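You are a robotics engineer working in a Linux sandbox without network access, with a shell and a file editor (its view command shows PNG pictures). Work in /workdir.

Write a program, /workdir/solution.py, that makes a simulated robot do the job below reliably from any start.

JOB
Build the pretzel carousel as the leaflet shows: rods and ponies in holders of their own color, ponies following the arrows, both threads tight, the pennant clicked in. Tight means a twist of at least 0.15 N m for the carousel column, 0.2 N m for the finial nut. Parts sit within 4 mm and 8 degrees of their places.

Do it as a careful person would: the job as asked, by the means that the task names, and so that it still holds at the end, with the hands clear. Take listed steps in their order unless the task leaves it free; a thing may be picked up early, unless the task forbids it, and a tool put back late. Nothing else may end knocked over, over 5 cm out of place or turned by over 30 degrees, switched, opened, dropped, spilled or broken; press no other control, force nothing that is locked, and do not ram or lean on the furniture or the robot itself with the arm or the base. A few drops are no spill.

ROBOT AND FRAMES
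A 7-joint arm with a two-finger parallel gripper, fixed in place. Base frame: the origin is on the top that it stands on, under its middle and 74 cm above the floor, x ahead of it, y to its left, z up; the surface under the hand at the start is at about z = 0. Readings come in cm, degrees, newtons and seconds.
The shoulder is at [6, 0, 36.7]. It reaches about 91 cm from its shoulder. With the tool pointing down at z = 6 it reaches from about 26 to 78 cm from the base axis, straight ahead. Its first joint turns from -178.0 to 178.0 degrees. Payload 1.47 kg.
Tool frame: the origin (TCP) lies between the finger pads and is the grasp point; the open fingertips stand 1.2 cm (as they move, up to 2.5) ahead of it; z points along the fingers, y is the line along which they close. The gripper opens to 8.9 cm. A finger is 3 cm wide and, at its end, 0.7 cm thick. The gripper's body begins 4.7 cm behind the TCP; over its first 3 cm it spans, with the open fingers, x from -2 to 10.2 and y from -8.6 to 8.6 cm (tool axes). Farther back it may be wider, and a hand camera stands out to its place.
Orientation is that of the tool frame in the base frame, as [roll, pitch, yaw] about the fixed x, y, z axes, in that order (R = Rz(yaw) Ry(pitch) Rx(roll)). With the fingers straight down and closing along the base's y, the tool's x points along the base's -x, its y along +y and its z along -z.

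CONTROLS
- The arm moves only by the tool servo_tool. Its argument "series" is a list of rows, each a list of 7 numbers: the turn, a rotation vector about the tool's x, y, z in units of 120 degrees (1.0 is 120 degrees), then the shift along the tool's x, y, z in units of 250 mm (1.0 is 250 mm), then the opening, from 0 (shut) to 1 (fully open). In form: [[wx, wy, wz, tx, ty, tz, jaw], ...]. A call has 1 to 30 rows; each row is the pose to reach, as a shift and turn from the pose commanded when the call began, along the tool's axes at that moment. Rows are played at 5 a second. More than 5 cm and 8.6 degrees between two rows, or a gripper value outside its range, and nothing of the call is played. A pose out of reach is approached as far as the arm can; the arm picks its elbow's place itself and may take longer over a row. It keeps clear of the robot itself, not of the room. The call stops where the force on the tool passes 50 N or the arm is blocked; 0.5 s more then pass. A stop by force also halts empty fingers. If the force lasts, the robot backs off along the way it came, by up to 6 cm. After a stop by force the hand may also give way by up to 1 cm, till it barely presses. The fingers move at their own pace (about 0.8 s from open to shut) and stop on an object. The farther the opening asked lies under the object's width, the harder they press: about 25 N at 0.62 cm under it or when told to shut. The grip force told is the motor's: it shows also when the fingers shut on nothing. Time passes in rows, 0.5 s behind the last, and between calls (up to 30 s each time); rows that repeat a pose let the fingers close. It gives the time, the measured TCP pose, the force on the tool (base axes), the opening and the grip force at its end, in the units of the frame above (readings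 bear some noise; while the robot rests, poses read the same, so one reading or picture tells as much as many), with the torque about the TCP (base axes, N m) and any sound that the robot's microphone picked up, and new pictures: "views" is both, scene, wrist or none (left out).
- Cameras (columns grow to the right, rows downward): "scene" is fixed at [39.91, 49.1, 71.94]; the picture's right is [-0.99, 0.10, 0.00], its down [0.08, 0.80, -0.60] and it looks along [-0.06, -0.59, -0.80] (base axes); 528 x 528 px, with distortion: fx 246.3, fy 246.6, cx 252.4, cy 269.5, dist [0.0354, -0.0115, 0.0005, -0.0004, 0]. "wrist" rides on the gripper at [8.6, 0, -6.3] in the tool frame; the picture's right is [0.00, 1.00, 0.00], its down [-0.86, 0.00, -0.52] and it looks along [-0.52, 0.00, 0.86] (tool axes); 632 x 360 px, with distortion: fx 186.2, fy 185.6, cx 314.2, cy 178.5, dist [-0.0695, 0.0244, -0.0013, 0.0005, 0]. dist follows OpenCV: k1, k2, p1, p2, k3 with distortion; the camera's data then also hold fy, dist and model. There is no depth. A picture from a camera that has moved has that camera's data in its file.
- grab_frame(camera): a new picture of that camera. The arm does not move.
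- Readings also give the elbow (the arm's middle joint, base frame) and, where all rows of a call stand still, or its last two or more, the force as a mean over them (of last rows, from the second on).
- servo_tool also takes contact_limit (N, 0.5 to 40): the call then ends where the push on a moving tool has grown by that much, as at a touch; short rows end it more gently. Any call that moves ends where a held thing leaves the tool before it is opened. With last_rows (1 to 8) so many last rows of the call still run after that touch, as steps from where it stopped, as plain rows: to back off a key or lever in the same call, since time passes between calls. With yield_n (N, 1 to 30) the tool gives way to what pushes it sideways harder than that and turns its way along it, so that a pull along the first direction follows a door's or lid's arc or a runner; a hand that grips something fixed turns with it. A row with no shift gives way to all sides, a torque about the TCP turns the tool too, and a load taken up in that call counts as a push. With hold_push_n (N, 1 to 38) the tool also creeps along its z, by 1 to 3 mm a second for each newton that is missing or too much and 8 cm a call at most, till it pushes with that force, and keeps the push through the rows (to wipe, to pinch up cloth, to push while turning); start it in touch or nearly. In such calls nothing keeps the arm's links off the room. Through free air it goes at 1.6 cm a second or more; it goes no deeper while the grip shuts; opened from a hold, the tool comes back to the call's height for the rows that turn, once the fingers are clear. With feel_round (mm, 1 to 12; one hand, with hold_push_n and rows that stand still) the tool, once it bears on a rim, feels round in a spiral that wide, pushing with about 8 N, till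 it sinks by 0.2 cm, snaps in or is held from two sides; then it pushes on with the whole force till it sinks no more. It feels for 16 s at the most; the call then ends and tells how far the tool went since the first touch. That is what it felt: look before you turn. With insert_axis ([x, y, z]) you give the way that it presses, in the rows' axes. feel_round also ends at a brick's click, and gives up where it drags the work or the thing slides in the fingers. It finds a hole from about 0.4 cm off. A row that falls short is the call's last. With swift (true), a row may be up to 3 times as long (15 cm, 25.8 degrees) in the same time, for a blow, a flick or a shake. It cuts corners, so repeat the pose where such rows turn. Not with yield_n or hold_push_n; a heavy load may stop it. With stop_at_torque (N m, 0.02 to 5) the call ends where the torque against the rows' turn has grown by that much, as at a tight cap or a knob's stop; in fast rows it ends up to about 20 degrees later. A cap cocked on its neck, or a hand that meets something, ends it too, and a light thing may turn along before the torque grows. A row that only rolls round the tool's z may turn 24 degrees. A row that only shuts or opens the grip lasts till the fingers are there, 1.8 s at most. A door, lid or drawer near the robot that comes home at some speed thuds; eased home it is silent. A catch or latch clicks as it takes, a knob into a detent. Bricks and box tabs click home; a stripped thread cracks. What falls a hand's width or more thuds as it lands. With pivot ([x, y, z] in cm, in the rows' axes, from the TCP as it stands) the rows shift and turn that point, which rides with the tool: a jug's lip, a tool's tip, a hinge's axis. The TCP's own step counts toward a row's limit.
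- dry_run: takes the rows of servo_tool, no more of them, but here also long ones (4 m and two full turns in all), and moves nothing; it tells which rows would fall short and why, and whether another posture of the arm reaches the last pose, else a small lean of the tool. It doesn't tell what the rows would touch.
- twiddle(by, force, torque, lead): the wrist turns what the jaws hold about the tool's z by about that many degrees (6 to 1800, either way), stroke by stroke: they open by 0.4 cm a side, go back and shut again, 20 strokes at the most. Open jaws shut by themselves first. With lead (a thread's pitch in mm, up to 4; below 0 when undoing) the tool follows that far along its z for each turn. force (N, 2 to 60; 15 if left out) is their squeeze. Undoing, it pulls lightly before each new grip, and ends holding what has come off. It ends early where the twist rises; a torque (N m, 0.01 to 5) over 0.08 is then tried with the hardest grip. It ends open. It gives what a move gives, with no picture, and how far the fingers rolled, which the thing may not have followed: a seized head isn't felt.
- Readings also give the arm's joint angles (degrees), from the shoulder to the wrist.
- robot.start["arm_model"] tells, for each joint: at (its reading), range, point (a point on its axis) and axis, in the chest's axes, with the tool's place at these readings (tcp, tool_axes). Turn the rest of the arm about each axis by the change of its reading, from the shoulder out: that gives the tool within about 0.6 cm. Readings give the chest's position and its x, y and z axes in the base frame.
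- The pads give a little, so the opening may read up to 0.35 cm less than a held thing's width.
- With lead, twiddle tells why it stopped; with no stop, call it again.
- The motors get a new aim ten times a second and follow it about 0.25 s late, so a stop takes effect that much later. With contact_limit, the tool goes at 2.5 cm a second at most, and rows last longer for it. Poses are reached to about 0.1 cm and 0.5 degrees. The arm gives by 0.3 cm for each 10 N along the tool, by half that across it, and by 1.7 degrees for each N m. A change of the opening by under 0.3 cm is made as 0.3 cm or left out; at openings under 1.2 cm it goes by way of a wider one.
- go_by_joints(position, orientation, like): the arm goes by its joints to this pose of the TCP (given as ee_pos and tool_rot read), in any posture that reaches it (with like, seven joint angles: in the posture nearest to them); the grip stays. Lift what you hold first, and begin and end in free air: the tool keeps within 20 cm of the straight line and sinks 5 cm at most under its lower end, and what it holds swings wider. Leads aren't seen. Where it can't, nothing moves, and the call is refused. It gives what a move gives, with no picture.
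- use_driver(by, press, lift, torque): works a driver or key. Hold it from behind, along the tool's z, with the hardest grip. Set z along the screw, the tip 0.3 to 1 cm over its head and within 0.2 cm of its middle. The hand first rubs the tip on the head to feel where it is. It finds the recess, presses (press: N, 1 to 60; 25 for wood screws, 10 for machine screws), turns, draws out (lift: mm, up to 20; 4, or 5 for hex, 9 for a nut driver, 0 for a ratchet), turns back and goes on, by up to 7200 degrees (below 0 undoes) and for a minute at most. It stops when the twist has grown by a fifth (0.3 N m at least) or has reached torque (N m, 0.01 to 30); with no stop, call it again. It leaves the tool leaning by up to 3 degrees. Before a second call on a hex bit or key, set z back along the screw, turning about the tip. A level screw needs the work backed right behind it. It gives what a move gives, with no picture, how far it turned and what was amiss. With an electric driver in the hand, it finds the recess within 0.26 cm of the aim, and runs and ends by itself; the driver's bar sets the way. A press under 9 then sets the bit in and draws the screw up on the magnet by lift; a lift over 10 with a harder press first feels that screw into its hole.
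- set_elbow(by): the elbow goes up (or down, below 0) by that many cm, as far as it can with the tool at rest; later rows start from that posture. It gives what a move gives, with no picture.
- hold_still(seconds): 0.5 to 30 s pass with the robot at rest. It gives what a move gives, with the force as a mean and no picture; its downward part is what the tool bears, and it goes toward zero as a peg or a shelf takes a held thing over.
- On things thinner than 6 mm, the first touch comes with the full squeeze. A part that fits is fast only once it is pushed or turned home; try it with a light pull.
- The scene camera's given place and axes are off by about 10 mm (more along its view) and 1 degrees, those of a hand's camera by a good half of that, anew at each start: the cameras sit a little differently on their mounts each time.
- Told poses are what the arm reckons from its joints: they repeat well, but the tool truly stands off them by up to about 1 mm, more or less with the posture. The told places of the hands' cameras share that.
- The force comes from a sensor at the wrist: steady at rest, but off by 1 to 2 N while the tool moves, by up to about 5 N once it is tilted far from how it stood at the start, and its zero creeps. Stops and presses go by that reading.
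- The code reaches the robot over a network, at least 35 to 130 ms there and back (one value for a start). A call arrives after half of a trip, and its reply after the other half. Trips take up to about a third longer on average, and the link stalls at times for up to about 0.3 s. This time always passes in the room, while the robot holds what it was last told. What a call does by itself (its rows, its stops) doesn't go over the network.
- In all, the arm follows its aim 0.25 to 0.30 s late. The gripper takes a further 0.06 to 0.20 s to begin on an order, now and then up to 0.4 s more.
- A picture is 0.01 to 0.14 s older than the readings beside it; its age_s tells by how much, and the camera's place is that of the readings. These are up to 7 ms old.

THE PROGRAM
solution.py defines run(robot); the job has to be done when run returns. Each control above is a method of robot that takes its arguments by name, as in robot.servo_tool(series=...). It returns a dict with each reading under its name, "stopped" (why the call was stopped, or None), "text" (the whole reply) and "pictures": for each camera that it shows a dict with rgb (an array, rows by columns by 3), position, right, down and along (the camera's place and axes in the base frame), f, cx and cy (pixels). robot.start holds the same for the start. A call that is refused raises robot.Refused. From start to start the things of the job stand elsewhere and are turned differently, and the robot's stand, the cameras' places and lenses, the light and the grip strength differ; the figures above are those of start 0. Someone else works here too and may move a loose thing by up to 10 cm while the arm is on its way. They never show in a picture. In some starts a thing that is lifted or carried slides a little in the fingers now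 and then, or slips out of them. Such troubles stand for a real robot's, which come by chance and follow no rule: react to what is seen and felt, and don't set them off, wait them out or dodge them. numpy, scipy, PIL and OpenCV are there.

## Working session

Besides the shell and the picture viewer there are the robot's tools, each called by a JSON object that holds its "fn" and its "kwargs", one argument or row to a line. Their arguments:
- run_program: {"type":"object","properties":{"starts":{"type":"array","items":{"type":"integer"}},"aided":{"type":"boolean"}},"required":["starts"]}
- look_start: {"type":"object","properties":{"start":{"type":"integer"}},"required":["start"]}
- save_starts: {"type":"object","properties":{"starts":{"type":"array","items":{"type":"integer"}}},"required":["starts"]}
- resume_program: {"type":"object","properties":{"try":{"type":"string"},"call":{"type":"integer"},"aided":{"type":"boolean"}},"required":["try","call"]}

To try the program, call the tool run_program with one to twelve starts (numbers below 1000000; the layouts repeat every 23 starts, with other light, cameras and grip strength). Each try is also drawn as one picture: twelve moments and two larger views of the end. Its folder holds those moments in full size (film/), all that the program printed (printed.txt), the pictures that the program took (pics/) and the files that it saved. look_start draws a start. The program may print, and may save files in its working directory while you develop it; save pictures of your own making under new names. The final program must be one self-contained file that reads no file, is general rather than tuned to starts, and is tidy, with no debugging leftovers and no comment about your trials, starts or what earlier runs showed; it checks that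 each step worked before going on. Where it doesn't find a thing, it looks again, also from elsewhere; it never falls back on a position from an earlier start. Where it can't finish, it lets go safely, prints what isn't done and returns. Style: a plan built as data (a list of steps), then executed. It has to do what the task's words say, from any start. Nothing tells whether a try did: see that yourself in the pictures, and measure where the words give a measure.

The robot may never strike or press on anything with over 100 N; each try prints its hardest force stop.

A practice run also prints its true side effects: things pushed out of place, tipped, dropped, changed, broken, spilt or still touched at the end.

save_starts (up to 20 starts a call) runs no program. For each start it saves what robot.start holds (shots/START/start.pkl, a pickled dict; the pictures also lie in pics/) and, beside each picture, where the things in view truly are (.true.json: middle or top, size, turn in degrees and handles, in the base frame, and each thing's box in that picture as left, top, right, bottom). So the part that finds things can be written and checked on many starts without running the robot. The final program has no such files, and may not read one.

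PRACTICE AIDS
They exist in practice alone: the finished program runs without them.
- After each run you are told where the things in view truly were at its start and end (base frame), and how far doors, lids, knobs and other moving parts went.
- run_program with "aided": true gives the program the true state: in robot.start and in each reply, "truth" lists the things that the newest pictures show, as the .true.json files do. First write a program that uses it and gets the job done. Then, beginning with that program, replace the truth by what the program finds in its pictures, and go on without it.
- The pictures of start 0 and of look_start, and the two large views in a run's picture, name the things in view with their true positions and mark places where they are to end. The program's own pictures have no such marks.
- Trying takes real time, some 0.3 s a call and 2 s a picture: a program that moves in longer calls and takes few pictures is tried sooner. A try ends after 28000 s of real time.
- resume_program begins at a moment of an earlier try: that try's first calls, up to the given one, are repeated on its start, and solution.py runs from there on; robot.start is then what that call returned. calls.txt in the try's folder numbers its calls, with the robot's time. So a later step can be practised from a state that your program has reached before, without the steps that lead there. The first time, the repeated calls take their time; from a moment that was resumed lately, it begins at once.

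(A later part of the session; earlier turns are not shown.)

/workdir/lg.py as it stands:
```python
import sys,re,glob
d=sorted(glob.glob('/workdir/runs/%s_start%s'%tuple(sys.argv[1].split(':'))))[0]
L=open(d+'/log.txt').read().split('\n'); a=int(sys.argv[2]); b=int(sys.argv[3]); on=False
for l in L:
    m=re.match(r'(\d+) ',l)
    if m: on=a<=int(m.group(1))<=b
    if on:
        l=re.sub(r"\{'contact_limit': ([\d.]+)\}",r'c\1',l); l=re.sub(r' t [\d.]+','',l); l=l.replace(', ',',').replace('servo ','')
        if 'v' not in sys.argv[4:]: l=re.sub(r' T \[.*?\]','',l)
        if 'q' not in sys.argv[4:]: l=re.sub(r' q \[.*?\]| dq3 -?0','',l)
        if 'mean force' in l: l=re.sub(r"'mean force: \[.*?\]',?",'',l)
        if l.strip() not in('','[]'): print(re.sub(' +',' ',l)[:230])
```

```bash
cd /workdir; grep -B7 "nut is not where" runs/032_start0/log.txt runs/032_start12/log.txt | cut -d: -f2- | cut -c1-200 | sed 's/runs.032_start[0-9]*.log.txt-//' | grep -v servo; grep -B3 "pony is not where" runs/032_start12/log.txt | cut -c1-200;  for s in 0 12 15 17 19; do python lg.py 032:$s 0 999 v | grep -A16 'torque asked' | grep -E '^[0-9]+ n3 d0.[01]' | sed -E 's/.*T \[[^,]*,[^,]*,([^]]*)\].*/\1/' | tr '\n' ' '; echo; done
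```

```text
446 go_by  dq 6 t 929.3 [6.09, 41.74, 18.14] [179.8, 0.0, 59.8] F [0.4, -0.4, -0.1] T [0.05, 0.06, 0.0] w 3.8 q [66, 5, 24, 139, -3, 37, 33]
447 pic p118
   fit finial nut  n37 m0.81 [-0.25 -0.85  0.05] [ 0. -0. -0.] 
 7.0} n7 d16.03 dq3 -13 t 936.6 [5.78, 31.49, 5.71] [179.9, 0.0, 60.2] F [0.2, -0.4, 0.0] T [0.04, 0.04, 0.01] w 3.8 q [74, 16, 10, 158, -24, 7, 48]
449 pic p119
   fit finial nut  n72 m0.29 [-0.17 -0.06  0.02] [ 0. -0. -0.] 
## step 7: the finial nut is not where it was [998s]
--
465 go_by  dq 1 t 977.3 [43.02, 11.1, 24.0] [172.5, -5.6, -23.5] F [-0.7, 0.0, 0.5] T [0.04, -0.12, 0.02] w 3.8 q [4, -8, 17, 141, -9, 48, 51]
466 go_by  dq 17 t 979.2 [7.73, 39.9, 18.12] [179.7, 0.2, 90.1] F [-0.6, -0.7, 0.6] T [0.12, -0.09, 0.01] w 3.8 q [41, 2, 47, 142, -3, 37, 0]
467 pic p122
   fit finial nut  n71 m0.46 [ 0.02 -0.81  0.05] [ 0.  0. -0.] 
 7.0} n7 d16.00 dq3 -26 t 986.5 [7.47, 29.76, 5.68] [-180.0, 0.3, 90.1] F [-0.6, -0.4, 0.0] T [0.07, -0.09, -0.01] w 3.8 q [56, 16, 20, 159, -43, 8, 28]
469 pic p123
   fit finial nut  n72 m0.35 [ 0.07 -0.02  0.  ] [0. 0. 0.] 
## step 7: the finial nut is not where it was [1076s]
405 servo  n10 d10.75 dq3 -2 t 873.6 [26.86, -37.09, 19.71] [179.4, 21.8, -95.1] F [-0.5, -1.5, -0.2] T [0.23, -0.08, -0.02] w 6.47 q [-60, 16, -6, 117, 13, 66, 22]
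406 pic p104
   fit purple pony  n45 m0.40 [-0.13 -0.24 -0.03] [ 3.9 -1.1 -0.3] | err [0.48 0.08] z0 2.6/2.6 tilt 6 dyaw 1.8
## step 5: the purple pony is not where it was [964s]
0.09 0.1 0.26 0.22 0.19 0.15 0.1 0.05 0.25 0.29 
0.31 0.34 0.28 0.26 
0.12 0.15 0.2 0.04 0.24 0.35 0.32 
0.14 0.15 0.18 0.12 0.09 0.01 0.24 0.36 0.34 
0.21 0.25 0.26 0.25 0.22 0.18 0.15 0.09 0.09 0.28 0.36 
```

```bash
cd /workdir && ls && wc -l src/* && cat mk.sh && cat src/0_head.py src/f_shapes.py src/g_fit.py src/h_search.py
```

```text
__pycache__
c1.py
c2.py
cal007.pkl
dev.py
devrun.py
dv.py
ed.py
fake.py
geo.py
hand.pkl
held032.pkl
lg.py
lib.py
m2.py
m3.py
m4.py
m5.py
m6.py
m7.py
m8.py
m9.py
meas.py
mk.sh
mont.py
mounts024.pkl
ov.py
pics
runs
shots
sol_dev.py
solution.py
src
start0
t_cal.py
t_col.py
t_find.py
t_g.py
t_hand.py
t_held.py
t_ik.py
t_job.py
t_map.py
t_moved.py
t_ov.py
t_plan.py
t_scene.py
t_self.py
t_self2.py
t_slide.py
t_stock.py
t_survey.py
t_why.py
t_x.py
t_y.py
v
xl.py
   26 src/0_head.py
  157 src/a_kin.py
  153 src/b_solids.py
  104 src/c_view.py
   93 src/d_body.py
   52 src/e_table.py
  185 src/f_shapes.py
  179 src/g_fit.py
   93 src/h_search.py
  125 src/i_motion.py
   64 src/j_arm.py
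   48 src/k_mover.py
  186 src/l_eyes.py
  217 src/m_plan.py
  154 src/n_hands.py
   46 src/p_kit.py
  123 src/q_job.py
 2005 total
cat src/0_head.py src/[a-y]_*.py > lib.py
import collections
import contextlib
import functools
import itertools
import math

import cv2
import numpy as np
from scipy.sparse.csgraph import dijkstra
from scipy.spatial.transform import Rotation


class Trouble(Exception):
    """Something did not go as planned."""


class NoWay(Trouble):
    """The planner finds no grip or no route."""


class Missing(Trouble):
    def __init__(self, thing):
        super().__init__(f"the {thing} is not where it was")
        self.thing = thing


# ---------------------------------------------------------------- the kit's shapes (cm, z up from each part's foot)

ROUND = tuple(range(0, 360, 15))
LEANS = (-45, -30, -15, 0, 15, 30, 45)
EDGEWISE = frame(R=rot("x", 90))

# 'swivel' is the yaw by which the shutting fingers turn the thing.
Grip = collections.namedtuple("Grip", "pose width opening cost swivel", defaults=(0.0, 0.0))
Rest = collections.namedtuple("Rest", "pose grips")


def pinches(point, width, sides, leans=LEANS, best=0, cost=0.0, short=0.0):
    """Grips round a vertical through the point, with the fingers' lowest corner at the point's height."""
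    grips = []
    for side, lean in itertools.product(sides, leans):
        corner = 1.2 * np.clip(lean / 35, -1, 1)
        offset = polar(short * np.sign(lean), side, (1.5 - abs(corner)) * abs(math.sin(math.radians(lean))))
        pose = hand_pose(point + offset, side, lean) @ frame((-corner, 0, -tip_reach(width)))
        grips.append(Grip(pose, width, round(width + 1.2, 1), cost + (abs(lean - best) / 30) ** 2))
    return grips


def rest(grips, pose=np.eye(4)):
    """A way to lie on the table; the grips are given as it lies there."""
    return Rest(pose, [grip._replace(pose=inv(pose) @ grip.pose) for grip in grips])


def on_its_side(height, tilt=90.0):
    return frame((0, 0, height), rot("y", tilt))


class Shape:
    """solids give the outline, blocks the bulk, spots the colours; turns are the yaws that leave it the same.
    The jaws are asked to shut by 'squeeze' under its width: a little for what is brittle."""

    def __init__(self, solids, blocks, spots, turns=(0,), rests=None, squeeze=FULL_OPENING):
        self.solids, self.blocks, self.turns, self.squeeze = solids, blocks, turns, squeeze
        self.spots = [(colour, np.array(P, float)) for colour, P in spots]
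        self.rests = rests or {"upright": rest([])}
        self.balls = blocks.balls()


def stack(*tiers):
    return sum((cylinder(*tier) for tier in tiers), Blocks())


def on_axis(*heights):
    return [(0, 0, z) for z in heights]


BASE_TOP = 2.6
SLOTS = [flat(0, 0, 60 * k) @ flat(7.44, 0, 90, BASE_TOP) for k in range(6)]
CUPS = [flat(0, 0, 60 * k + 30) @ flat(4.01, 0, 0, BASE_TOP) for k in range(6)]
ARROWS = [flat(0, 0, 60 * k + 30) @ flat(7.85, 0, 90, BASE_TOP) for k in range(6)]
SLOT_RIM = [(x, y, 1.2) for x in (-0.9, 0, 0.9) for y in (-0.55, 0.55)]
CUP_RIM = ring(0.9, 1.6, 6)

BASE = Shape(
    [Lathe([(9.2, 0), (9.2, BASE_TOP), (0, BASE_TOP)], pitch=0.8)]
    + [Prism(outline, 0, 1.2, T) for T in SLOTS for outline in (rectangle(1.41, 0.75), rectangle(1.05, 0.39)[::-1])]
    + [Lathe([(1.075, 0), (1.075, 1.62), (0.8, 1.62), (0.55, 0)], T) for T in CUPS],
    stack((9.2, 0, BASE_TOP), (0.4, BASE_TOP, 3.9))
    + sum((box(-1.41, 1.41, -0.75, 0.75, 0, 1.2, T) for T in SLOTS), Blocks())
    + sum((cylinder(1.075, 0, 1.62, T) for T in CUPS), Blocks()),
    [("brown", np.r_[ring(1.8, BASE_TOP, 6), ring(6.3, BASE_TOP, 6, 30), ring(8.5, BASE_TOP, 12, 15)]),
     ("paint", np.concatenate([apply(T, SLOT_RIM[::5]) for T in SLOTS])),
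     ("candy", np.concatenate([apply(T, CUP_RIM[::3]) for T in CUPS]))],
    turns=range(0, 360, 60),
    rests={"upright": rest(pinches((0, 0, 2.8), 0.8, ROUND))})

COLUMN = Shape(
    [Lathe([(0, 0), (1.47, 0), (1.47, 1.6), (1.12, 1.6), (1.12, 7.8), (0.8, 7.8), (0.8, 14), (0.39, 14),
            (0.39, 17.1), (0, 17.1)])],
    stack((1.47, 0, 1.6), (1.12, 1.6, 7.8), (0.8, 7.8, 14), (0.39, 14, 17.1)),
    [("brass", [(0, y, 0.8) for y in (-0.8, 0, 0.8)]), ("candy", [(0, y, z) for y in (-0.6, 0.6) for z in (2.5, 4, 5.5, 7)]),
     ("white", on_axis(9, 10.5, 12, 13.3))],
    turns=ROUND,
    rests={"lying": rest([grip for along, width, cost in ((6, 2.2, 0), (3.6, 2.2, 1), (9.5, 1.6, 2))
                          for grip in pinches((along, 0, 0.25), width, (0, 180), cost=cost)], on_its_side(1.47, 93)),
           "upright": rest(pinches((0, 0, 11.3), 1.6, ROUND) + pinches((0, 0, 5.2), 2.2, ROUND, (-45, 45), cost=0.5))})

GUIDE_HOLES = ring(4, 0, 6, 30)

GUIDE = Shape(
    [Lathe([(0.85, 0), (5.5, 0), (5.5, 0.5), (1.39, 0.5), (1.39, 2), (0.85, 2), (0.85, 0)])]
    + [Lathe([(2, 0.5), (0.95, 0.5), (0.95, 0), (2, 0)], frame(p)) for p in GUIDE_HOLES],
    stack((5.5, 0, 0.5), (1.39, 0.5, 2)),
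    [("brass", np.r_[ring(2.2, 0.5, 6), ring(4.4, 0.5, 6), ring(4.9, 0.5, 12, 15)]), ("table", GUIDE_HOLES)],
    turns=range(0, 360, 60),
    rests={"upright": rest(pinches((0, 0, 0.7), 2.7, ROUND, (-45, -36, -25, 25, 36, 45), best=-10))})

ROD = Shape(
    [Lathe([(0, 0), (0.55, 0), (0.55, 3.0), (0.72, 3.3), (0.72, 11.7)], pitch=0.5),
     Lathe([polar(0.72, a)[:2] + (0, 11.68) for a in (-15, 10, 30, 50, 70, 90)], pitch=0.15)],
    stack((0.55, 0, 3.2), (0.72, 3.2, 11.85), (0.45, 11.85, 12.25)),
    [("own", on_axis(4.5, 6.5, 8.5, 10, 11.5))],
    turns=ROUND,
    rests={"upright": rest(pinches((0, 0, 10.3), 1.4, ROUND, best=8)),
           "lying": rest(pinches((10.5, 0, 0.15), 1.4, (0, 180)), on_its_side(0.72))},
    squeeze=0.38)

PONY_PROFILE = [
    (-2.32, 3.19), (-2.09, 3.73), (-1.86, 3.68), (-1.87, 2.93), (-2.19, 2.23), (-2.21, 1.53), (-1.88, 1.53), (-1.75, 2.22),
    (-1.15, 2.89), (-0.32, 2.89), (-0.32, 1.5), (-1, 1.39), (-1, 0), (1, 0), (1, 1.39), (0.32, 1.5), (0.32, 2.88),
    (1.09, 2.87), (1.41, 2.1), (1.3, 1.48), (1.59, 1.47), (1.84, 2.09), (1.63, 2.82), (2.12, 2.8), (2.41, 2.27),
    (2.61, 2.32), (2.45, 3.04), (1.74, 3.54), (1.81, 4.64), (2.31, 4.42), (2.63, 4.52), (2.64, 4.77), (1.94, 5.65),
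    (1.85, 5.99), (1.54, 5.69), (0.98, 5.41), (0.36, 4.4), (-0.8, 4.3), (-1.29, 4.34), (-1.6, 4.17), (-2.15, 4.23),
    (-2.61, 3.74), (-2.68, 2.9)]
SADDLE = [(-0.82, 4.3), (-0.8, 3.42), (-0.24, 3.21), (0.31, 3.42), (0.35, 4.4)]

PONY = Shape(
    [Prism(PONY_PROFILE, -0.4, 0.4, EDGEWISE, faces=(1, -1))]
    + [Prism(SADDLE, 0.4 * face, 0.4 * face, EDGEWISE, faces=(face,)) for face in (1, -1)],
    box(-1.0, 1.0, -0.35, 0.35, 0, 1.4) + box(-0.32, 0.32, -0.35, 0.35, 1.4, 2.85) + box(-2.6, 2.6, -0.4, 0.4, 2.85, 4.2)
    + box(0.8, 2.3, -0.4, 0.4, 4.2, 5.6) + cylinder(0.2, 4.2, 6.0),
    [("own", [(-1.4, 0, 3.6), (0.8, 0, 3.5), (1.25, 0, 4.2), (1.5, 0, 5.1)])],
    rests={"upright": rest(pinches((0, 0, 1.9), 5.3, (90, 270), LEANS + (-38, -22, 22, 38))
                           + pinches((0, 0, 1.9), 5.3, (90, 270), (-45, -38, 30, 38), cost=2.0, short=0.6)
                           + pinches((-0.2, 0, 2.9), 0.8, (0, 180), cost=1.0)),
           "on its left": rest(pinches((0, 3.3, 0.12), 5.3, (90, 270)), frame((0, 0, 0.4), rot("x", -90))),
           "on its right": rest(pinches((0, -3.3, 0.12), 5.3, (90, 270)), frame((0, 0, 0.4), rot("x", 90)))},
    squeeze=0.45)

CANOPY = Shape(
    [Lathe([(9.1, 0), (9.2, 0), (9.2, 1.6), (4.8, 3.9), (1.28, 4.6), (1.28, 5.8), (0.45, 5.8), (0.45, 4.6)], pitch=0.4)],
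    stack((9.2, 0, 1.6), (8.2, 1.6, 2.5), (6.5, 2.5, 3.4), (4.8, 3.4, 4.1), (2.6, 4.1, 4.55), (1.28, 4.55, 5.8)),
    [("candy", np.r_[ring(3.2, 4.2, 7), ring(6, 3.3, 11)]), ("candy", ring(8.3, 2.1, 17)), ("pink", ring(7, 2.8, 21)),
     ("brass", ring(0.8, 5.8, 4))],
    turns=ROUND,
    rests={"upright": rest(pinches((0, 0, 4.72), 2.55, ROUND, best=-10))})

NUT = Shape(
    [Lathe([(0, 0), (1.38, 0), (1.38, 1.37), (0.8, 1.75), (0.8, 2.7), (0.46, 2.7), (0.3, 2.4)], pitch=0.2)],
    stack((1.38, 0, 1.4), (0.8, 1.4, 2.7)),
    [("brass", ring(0.85, 1.2, 6))],
    turns=ROUND,
    rests={"upright": rest(pinches((0, 0, 0.2), 2.7, ROUND))})

PENNANT = Shape(
    [Lathe([(0, 0), (0.27, 0), (0.27, 4.45), (0, 4.45)], pitch=0.2),
     Prism([(0.27, 2.15), (3.5, 3.0), (0.27, 4.2)], -0.17, 0.17, EDGEWISE, 0.2, (1, -1))],
    cylinder(0.27, 0, 4.45) + box(0.3, 1.7, -0.15, 0.15, 2.45, 3.8) + box(1.7, 3.1, -0.15, 0.15, 2.8, 3.3),
    [("green", [(0.8, 0, 2.7), (0.8, 0, 3.6), (1.6, 0, 3.1), (2.4, 0, 3.05)])],
    rests={"upright": rest([grip._replace(opening=opening, swivel=swivel)
                            for size, opening in ((0, 2.2), (35, 2.4), (35, 3.4), (55, 3.0), (55, 3.8), (55, 4.6))
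                            for swivel in {size, -size}
                            for grip in pinches((0, 0, 2.0), 0.6, (swivel, swivel + 180), LEANS + (-38, 38), cost=size / 12)])})

PENNANT_PUSHES = [grip._replace(opening=0) for grip in pinches((0, 0, 4.9), 0, ROUND, (-15, 0, 15))]

SOCKETS = [flat(0, 7.6 - 3.8 * k, 0, 1.2) for k in range(6)]
PENNANT_SOCKET = flat(0, 11.8, 0, 1.27)
PENNANT_SAG = frame(R=rot("y", 7))

RACK = Shape(
    [Prism([(-2.4, -13.25), (2.4, -13.25), (2.4, 13.75), (-2.4, 13.75)], 0, 1.2, pitch=0.6, faces=(1, -1))],
    box(-2.4, 2.4, -13.25, 13.75, 0, 1.2) + cylinder(0.7, 1.2, 2.3, flat(0, 11.8))
    + sum((cylinder(1.05, 0, 1.8, T) for T in SOCKETS), Blocks()),
    [("wood", [(x, y, 1.2) for x in (-1.7, 1.7) for y in np.linspace(-12.3, 12.8, 9)]),
     ("wood", [(-1.3, 12.8, 1.2), (0, 13.1, 1.2), (1.3, 12.8, 1.2)])])

STALLS = [flat(x, y, 0, 1.0) for x in (-4.3, 4.3) for y in (-6, 0, 6)]

TRAY = Shape(
    [Prism(rectangle(7.8, 8.5), 0, 1.0, pitch=0.6, faces=(1, -1))],
    box(-7.8, 7.8, -8.5, 8.5, 0, 1.0) + sum((box(-1.45, 1.45, -0.8, 0.8, 0, 1.1, T) for T in STALLS), Blocks()),
    [("wood", [(x, y, 1) for x in (-7, -3.5, 0, 3.5, 7) for y in (-7.7, -3, 3, 7.7)])],
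    turns=(0, 180))

PEG_BLOCK = Shape(
    [Prism(rectangle(3.2, 3.2), 0, 1.2, faces=(1, -1))],
    box(-3.2, 3.2, -3.2, 3.2, 0, 1.2) + cylinder(0.4, 1.2, 2.4),
    [("wood", [(x, y, 1.2) for x in (-2.4, 0, 2.4) for y in (-2.4, 0, 2.4) if x or y])],
    turns=range(0, 360, 90))

SHEET = frame(R=rot("x", 61))

LEAFLET = Shape(
    [Prism([(-21, 0), (21, 0), (21, 30.4), (-21, 30.4)], -0.1, 0, SHEET, 1.5, (1, -1))],
    box(-21, 21, 0, 30.4, -0.6, 0, SHEET) + box(-21, 21, 1, 19.3, 0, 0.5) + box(-14, 14, 0, 24, -8, 0, SHEET),
    [("white", apply(SHEET, [(x, y, 0) for x in np.linspace(-20, 20, 9) for y in rows])) for rows in ((1.2,), (9, 18, 28))]
    + [("white", apply(SHEET, [(x, y, 0) for y in (1.2, 4, 7)])) for x in (-20, 20)]
    + [("table", [(x, -1.2, 0) for x in np.linspace(-20, 20, 9)]), ("inside", [(-12, 15, 0), (12, 15, 0)])])


# ---------------------------------------------------------------- things and where they sit

# A place for a thing: 'turns' are the yaws that fit as well, 'lift' is how far above it the thing is free,
# 'depth' how far it goes in below the last rim that could hold it up, 'spins' whether the hand turns round there,
# 'guide' a loose plate that it passes on the way in.
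Seat = collections.namedtuple("Seat", "host pose turns lift depth spins rest guide",
                              defaults=(ROUND, 1.0, 1.2, False, "upright", None))


class Thing:
    """Something on the table. Its pose is kept relative to its host, so it follows whatever it stands in."""

    def __init__(self, name, shape, colour=None, berths=()):
        self.name, self.shape, self.colour, self.berths = name, shape, colour, berths
        self.host, self.local, self.seat, self.guests, self.marks = None, np.eye(4), None, [], []
        self.rest = next(iter(shape.rests))

    def __str__(self):
        return f"{self.colour} {self.name}" if self.colour else self.name

    @property
    def T(self):
        return self.host.T @ self.local if self.host else self.local

    @property
    def held(self):
        return self.host.held if isinstance(self.host, Thing) else self.host is not None

    def put(self, local, host=None, rest="upright", seat=None):
        if self.host:
            self.host.guests.remove(self)
        if host:
            host.guests.append(self)
        self.host, self.local, self.rest, self.seat = host, local, rest, seat
        return self

    def settle(self, seat, turn=0.0):
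        return self.put(seat.pose @ flat(0, 0, turn), seat.host, seat.rest, seat)

    def root(self):
        return self.host.root() if isinstance(self.host, Thing) else self

    def family(self):
        return [self] + [member for guest in self.guests for member in guest.family()]

    def blocks(self):
        return self.shape.blocks.moved(self.T)


def bulk(things):
    return sum((thing.blocks() for thing in things), Blocks())


def seat_pose(seat, turn=0.0):
    return (seat.host.T if seat.host else np.eye(4)) @ seat.pose @ flat(0, 0, turn)


class Scene:
    """The table and the things on it, as last seen."""

    def __init__(self, table):
        self.table, self.things, self.explored = table, [], False

    def others(self, things=()):
        return [thing for thing in self.things if thing not in things and not thing.held]

    def obstacles(self, without=()):
        return self.table.room + self.table.top + (bulk(self.others(without)) if self.explored else self.table.unexplored)

    def spots(self, thing, shoulder, rest="upright"):
        """Seats on the bare table: roomy ones at a handy distance from the arm first."""
        P = apply(self.table.T, grid(*(np.arange(-h, h, 2.0) for h in self.table.half)).reshape(-1, 3))
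        balls = moved_balls(thing.shape.rests[rest].pose, thing.shape.balls)
        middle = (balls.min(axis=0) + balls.max(axis=0))[:2] / 2
        size = (np.linalg.norm(balls[:, :2] - middle, axis=1) + balls[:, 3]).max()
        blocks = self.table.room + bulk(self.others(thing.family()))
        foot, waist, head = (blocks.nearest(P + z * UP) for z in (1, 8, 20))
        foot = np.minimum(foot, waist) - size
        cost = (((np.linalg.norm((P - shoulder)[:, :2], axis=1) - 44) / 12) ** 2 + 4 * np.maximum(0, 1 - head / 26)
                + 1.5 * np.maximum(0, 1 - foot / 8) + np.linalg.norm(P - thing.T[:3, 3], axis=1) / 50)
        cost[(foot < 1.5) | (self.table.inset(P) < size + 3)] = np.inf
        while np.isfinite(cost.min()):
            p = P[np.argmin(cost)]
            cost[np.linalg.norm(P - p, axis=1) < 8] = np.inf
            if rest == "upright":
                yield Seat(None, flat(*p[:2], yaw_of(thing.T)))
                continue
            for yaw in heading(p - shoulder) + np.array([70, -70]):
                yield Seat(None, flat(*p[:2], yaw) @ flat(*-middle) @ thing.shape.rests[rest].pose, (0,), rest=rest)


# ---------------------------------------------------------------- fitting outlines to pictures

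def seen_outline(things, view, hiders):
    """Points on the things' outlines that the view should show, their pixels and the outline's normals there."""
    rows = []
    for thing in things:
        for solid in thing.shape.solids:
            W = thing.T @ solid.T
            r = solid.outline(apply(inv(W), view.eye))
            rows.append(np.c_[apply(W, r[:, :3]), r[:, 3:6] @ W[:3, :3].T, r[:, 6:] @ W[:3, :3].T])
    rows = np.concatenate(rows)
    rows = rows[view.inside(view.project(rows[:, :3]), 5)]
    for blocks, grow in ((bulk(things), -0.06), (hiders, 0.1), (view.gripper if things[0].held else view.hand, 0.15)):
        rows = rows[~blocks.hides(view.eye, rows[:, :3], grow)]
    P, along = rows[:, :3], rows[:, 3:6] / np.linalg.norm(rows[:, 3:6], axis=1, keepdims=True)
    uv = view.project(P)
    tangent = view.project(P + 0.01 * along) - uv
    normal = tangent[:, ::-1] * (-1, 1) / (np.linalg.norm(tangent, axis=1, keepdims=True) + 1e-12)
    outward = ((view.project(P + 0.01 * rows[:, 6:]) - uv) * normal).sum(axis=1, keepdims=True)
    return P, uv, normal * np.sign(outward)


def edge_offsets(view, uv, normal, radius):
    """Pixels along each normal to the nearest clear edge, or nan. A wide search heeds only where the table begins."""
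    steps = np.arange(-radius - 1, radius + 1.01, 0.25)
    line = sample(view.likeness("table") if radius > 6 else view.smooth, uv[:, None] + normal[:, None] * steps[:, None])
    change, steps = line[:, 8:] - line[:, :-8], steps[4:-4]
    contrast = 50 * change if radius > 6 else np.linalg.norm(change, axis=2)
    peaks = np.zeros(contrast.shape, bool)
    peaks[:, 2:-2] = (contrast[:, 2:-2] >= contrast[:, 1:-3]) & (contrast[:, 2:-2] > contrast[:, 3:-1])
    k = np.clip(np.argmax(peaks * contrast * np.exp(-0.5 * (steps / radius) ** 2), axis=1), 2, len(steps) - 3)
    i = np.arange(len(k))
    a, b, c = contrast[i, k - 2], contrast[i, k], contrast[i, k + 2]
    offset = steps[k] + 0.5 * np.clip(0.5 * (a - c) / np.minimum(a - 2 * b + c, -1e-6), -1, 1)
    return np.where(peaks[i, k] & (b > 14), offset, np.nan)


class Fit:
    """A thing whose pose is to be fitted: 'spread' tells how far it may be off along and about the axes."""

    def __init__(self, thing, scene, spread, axes=None):
        self.thing, self.spread = thing, np.maximum(spread, 1e-4)
        self.members = [member for member in thing.family() if norm((member.T - thing.T)[:2, 3]) < 0.5]
        self.hiders = STAND + bulk(scene.others(self.members))
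        self.about, self.before = frame(thing.T[:3, 3], axes), thing.T
        self.count, self.match = 0, 0.0

    def set(self, x):
        T = self.about @ twist(x) @ inv(self.about) @ self.before
        self.thing.local = inv(self.thing.host.T) @ T if self.thing.host else T


def slopes(T, P, pull):
    """Change of the pixel offsets with a shift (cm) and a turn (degrees) in the frame T."""
    pull = pull @ T[:3, :3]
    return np.c_[pull, np.cross(apply(inv(T), P), pull) * math.pi / 180]


def adjust(fits, views, radii=(5, 3, 2, 1.5), mount=None):
    """Moves the things till their outlines lie on the pictures' edges; with 'mount' also the camera on its bracket."""
    spread = np.concatenate([fit.spread for fit in fits] + [np.full(6, 1e-4 if mount is None else 0.7)])
    x = np.zeros(len(spread))
    for radius in radii:
        A, b, owner = [], [], []
        for (k, fit), view in itertools.product(enumerate(fits), views):
            P, uv, normal = seen_outline(fit.members, view, fit.hiders)
            pull = np.stack([((view.project(P + 0.01 * e) - uv) * normal).sum(axis=1) * 100 for e in np.eye(3)], axis=1)
            J = np.zeros((len(P), len(x)))
            J[:, 6 * k:6 * k + 6], J[:, -6:] = slopes(fit.about @ twist(x[6 * k:6 * k + 6]), P, pull), -slopes(view.T, P, pull)
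            A.append(J)
            b.append(edge_offsets(view, uv, normal, radius))
            owner.append(np.full(len(P), k))
        A, b, owner = np.concatenate(A), np.concatenate(b), np.concatenate(owner)
        found, b, step = np.isfinite(b), np.nan_to_num(b), np.zeros(len(x))
        for scale in np.maximum(0.35, 0.6 * radius * 0.7 ** np.arange(10)):
            weight = 2 * found / (1 + ((b - A @ step) / scale / 1.5) ** 2) ** 2
            step = np.linalg.solve((A.T * weight) @ A + np.diag(spread ** -2), (A.T * weight) @ b - x / spread ** 2)
        close = found & (np.abs(b - A @ step) < 0.8)
        x += step
        for k, fit in enumerate(fits):
            fit.set(x[6 * k:6 * k + 6])
            fit.count = int((owner == k).sum())
            fit.match = close[owner == k].sum() / max(fit.count, 1)
        for view in views if mount is not None else ():
            view.T = view.told @ mount @ twist(x[-6:])
    return None if mount is None else mount @ twist(x[-6:])


# ---------------------------------------------------------------- finding things by their colours

CELL = 0.5
BORDER = 70


def colour_spots(things):
    """The things' coloured points that show from above, in groups of one colour (base frame)."""
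    spots = collections.defaultdict(list)
    for thing in things:
        cover = bulk(other for other in things if other is not thing)
        for k, (colour, P) in enumerate(thing.shape.spots + thing.marks):
            P = apply(thing.T, P)
            shown = ~cover.hides(thing.T[:3, 3] + 500 * UP, P + 0.3 * UP)
            if shown.any() and colour != "green":
                spots[thing.colour if colour == "own" else colour, thing.name, k].append(P[shown])
    return [(key[0], np.concatenate(P)) for key, P in spots.items()]


def tones_at(P, views, hiders):
    """The tones of those points that the views show."""
    seen = []
    for view in views:
        uv = view.project(P)
        seen.append(sample(view.tone, uv[view.inside(uv) & ~(hiders + view.hand).hides(view.eye, P, 0.1)]))
    return np.concatenate(seen)


def agreement(colour, P, views, hiders):
    """Mean likeness of points to a colour; the less the views show of them, the nearer to a half."""
    likeness = likenesses(tones_at(P, views, hiders))[colour]
    return (likeness.sum() + 0.25) / (len(likeness) + 0.5)


class Chart:
    """What several views show over the table, as layers of colour at any height."""

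    def __init__(self, table, views, hiders):
        self.table, self.views = table, views
        self.places = apply(table.T, grid(*(np.arange(-h, h, CELL) for h in table.half)))
        self.layers = {("inside", 0): np.pad(np.ones(self.places.shape[:2], np.float32), BORDER)}
        self.clear = []
        for view in views:
            rows, columns = view.rgb.shape[:2]
            rays = view.rays(grid(np.arange(2, columns, 4), np.arange(2, rows, 4))[..., :2])
            ends = view.eye + rays * (view.eye[2] / np.maximum(-rays[:, 2:], 0.2))
            hidden = (view.hand + hiders).hides(view.eye, ends, 0.4).reshape(-1, len(range(2, rows, 4))).T
            self.clear.append(cv2.resize(1 - hidden.astype(np.float32), (columns, rows)))

    def layer(self, colour, z):
        if (colour, z) not in self.layers:
            total, weight = 0.02, 0.1
            for view, clear in zip(self.views, self.clear):
                uv = view.project(self.places + z * UP)
                shown = view.inside(uv) * sample(clear, uv)
                total, weight = total + shown * sample(view.likeness(colour), uv), weight + shown
            self.layers[colour, z] = np.pad((total / weight).astype(np.float32), BORDER, constant_values=0.2)
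        return self.layers[colour, z]

    def scores(self, spots, yaw):
        """How well the spots, turned by yaw, fit with their origin at each place on the table."""
        rows, columns = self.places.shape[:2]
        score = 1.0
        for colour, P, floor in spots:
            total = np.zeros((rows, columns), np.float32)
            for (i, j, _), z in zip(np.round(P @ rot("z", yaw).T / CELL).astype(int) + BORDER, np.round(P[:, 2] * 2) / 2):
                total += self.layer(colour, z)[i:i + rows, j:j + columns]
            score = score * (floor + (1.03 - floor) * total / len(P))
        return score ** (1 / len(spots))

    def search(self, thing, rest, taken, near=None):
        """The best (score, pose) for a thing that lies that way off the taken blocks, and any rival turned about."""
        before, thing.local = thing.local, thing.shape.rests[rest].pose
        spots, blocks = [(colour, P, 0.03) for colour, P in colour_spots(thing.family())], thing.blocks()
        thing.local = before
        around = grid(np.arange(-23, 23, 0.4), np.arange(-23, 23, 0.4)).reshape(-1, 3)
        around = around[np.abs(np.minimum(blocks.nearest(around + 0.4 * UP), blocks.nearest(around + 1.2 * UP)) - 1.2) < 0.2]
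        spots.append(("table", around[np.argsort(np.arctan2(around[:, 1], around[:, 0]))][::max(1, len(around) // 28)], 0.28))
        allowed = taken.nearest(self.places.reshape(-1, 3) + 0.8 * UP).reshape(self.places.shape[:2]) > 0.3
        if near is not None:
            allowed &= np.linalg.norm((self.places - near)[..., :2], axis=-1) < 18
        period = 360 if rest != "upright" or thing.marks or thing.guests else 360 / len(thing.shape.turns)
        count = math.ceil(math.radians(period) * max(np.abs(P[:, :2]).max() for _, P, _ in spots) / 0.8)
        found = []
        for yaw in np.arange(count) * period / count:
            score = self.scores(spots, yaw) * allowed
            k = np.unravel_index(np.argmax(score), score.shape)
            found.append((score[k], flat(*self.places[k][:2], yaw_of(self.table.T) + yaw) @ thing.shape.rests[rest].pose))
        found.sort(key=lambda result: -result[0])
        rivals = [result for result in found if result[0] > 0.75 * found[0][0] and turn_between(result[1], found[0][1]) > 100]
        return found[:1] + rivals[:1]
```

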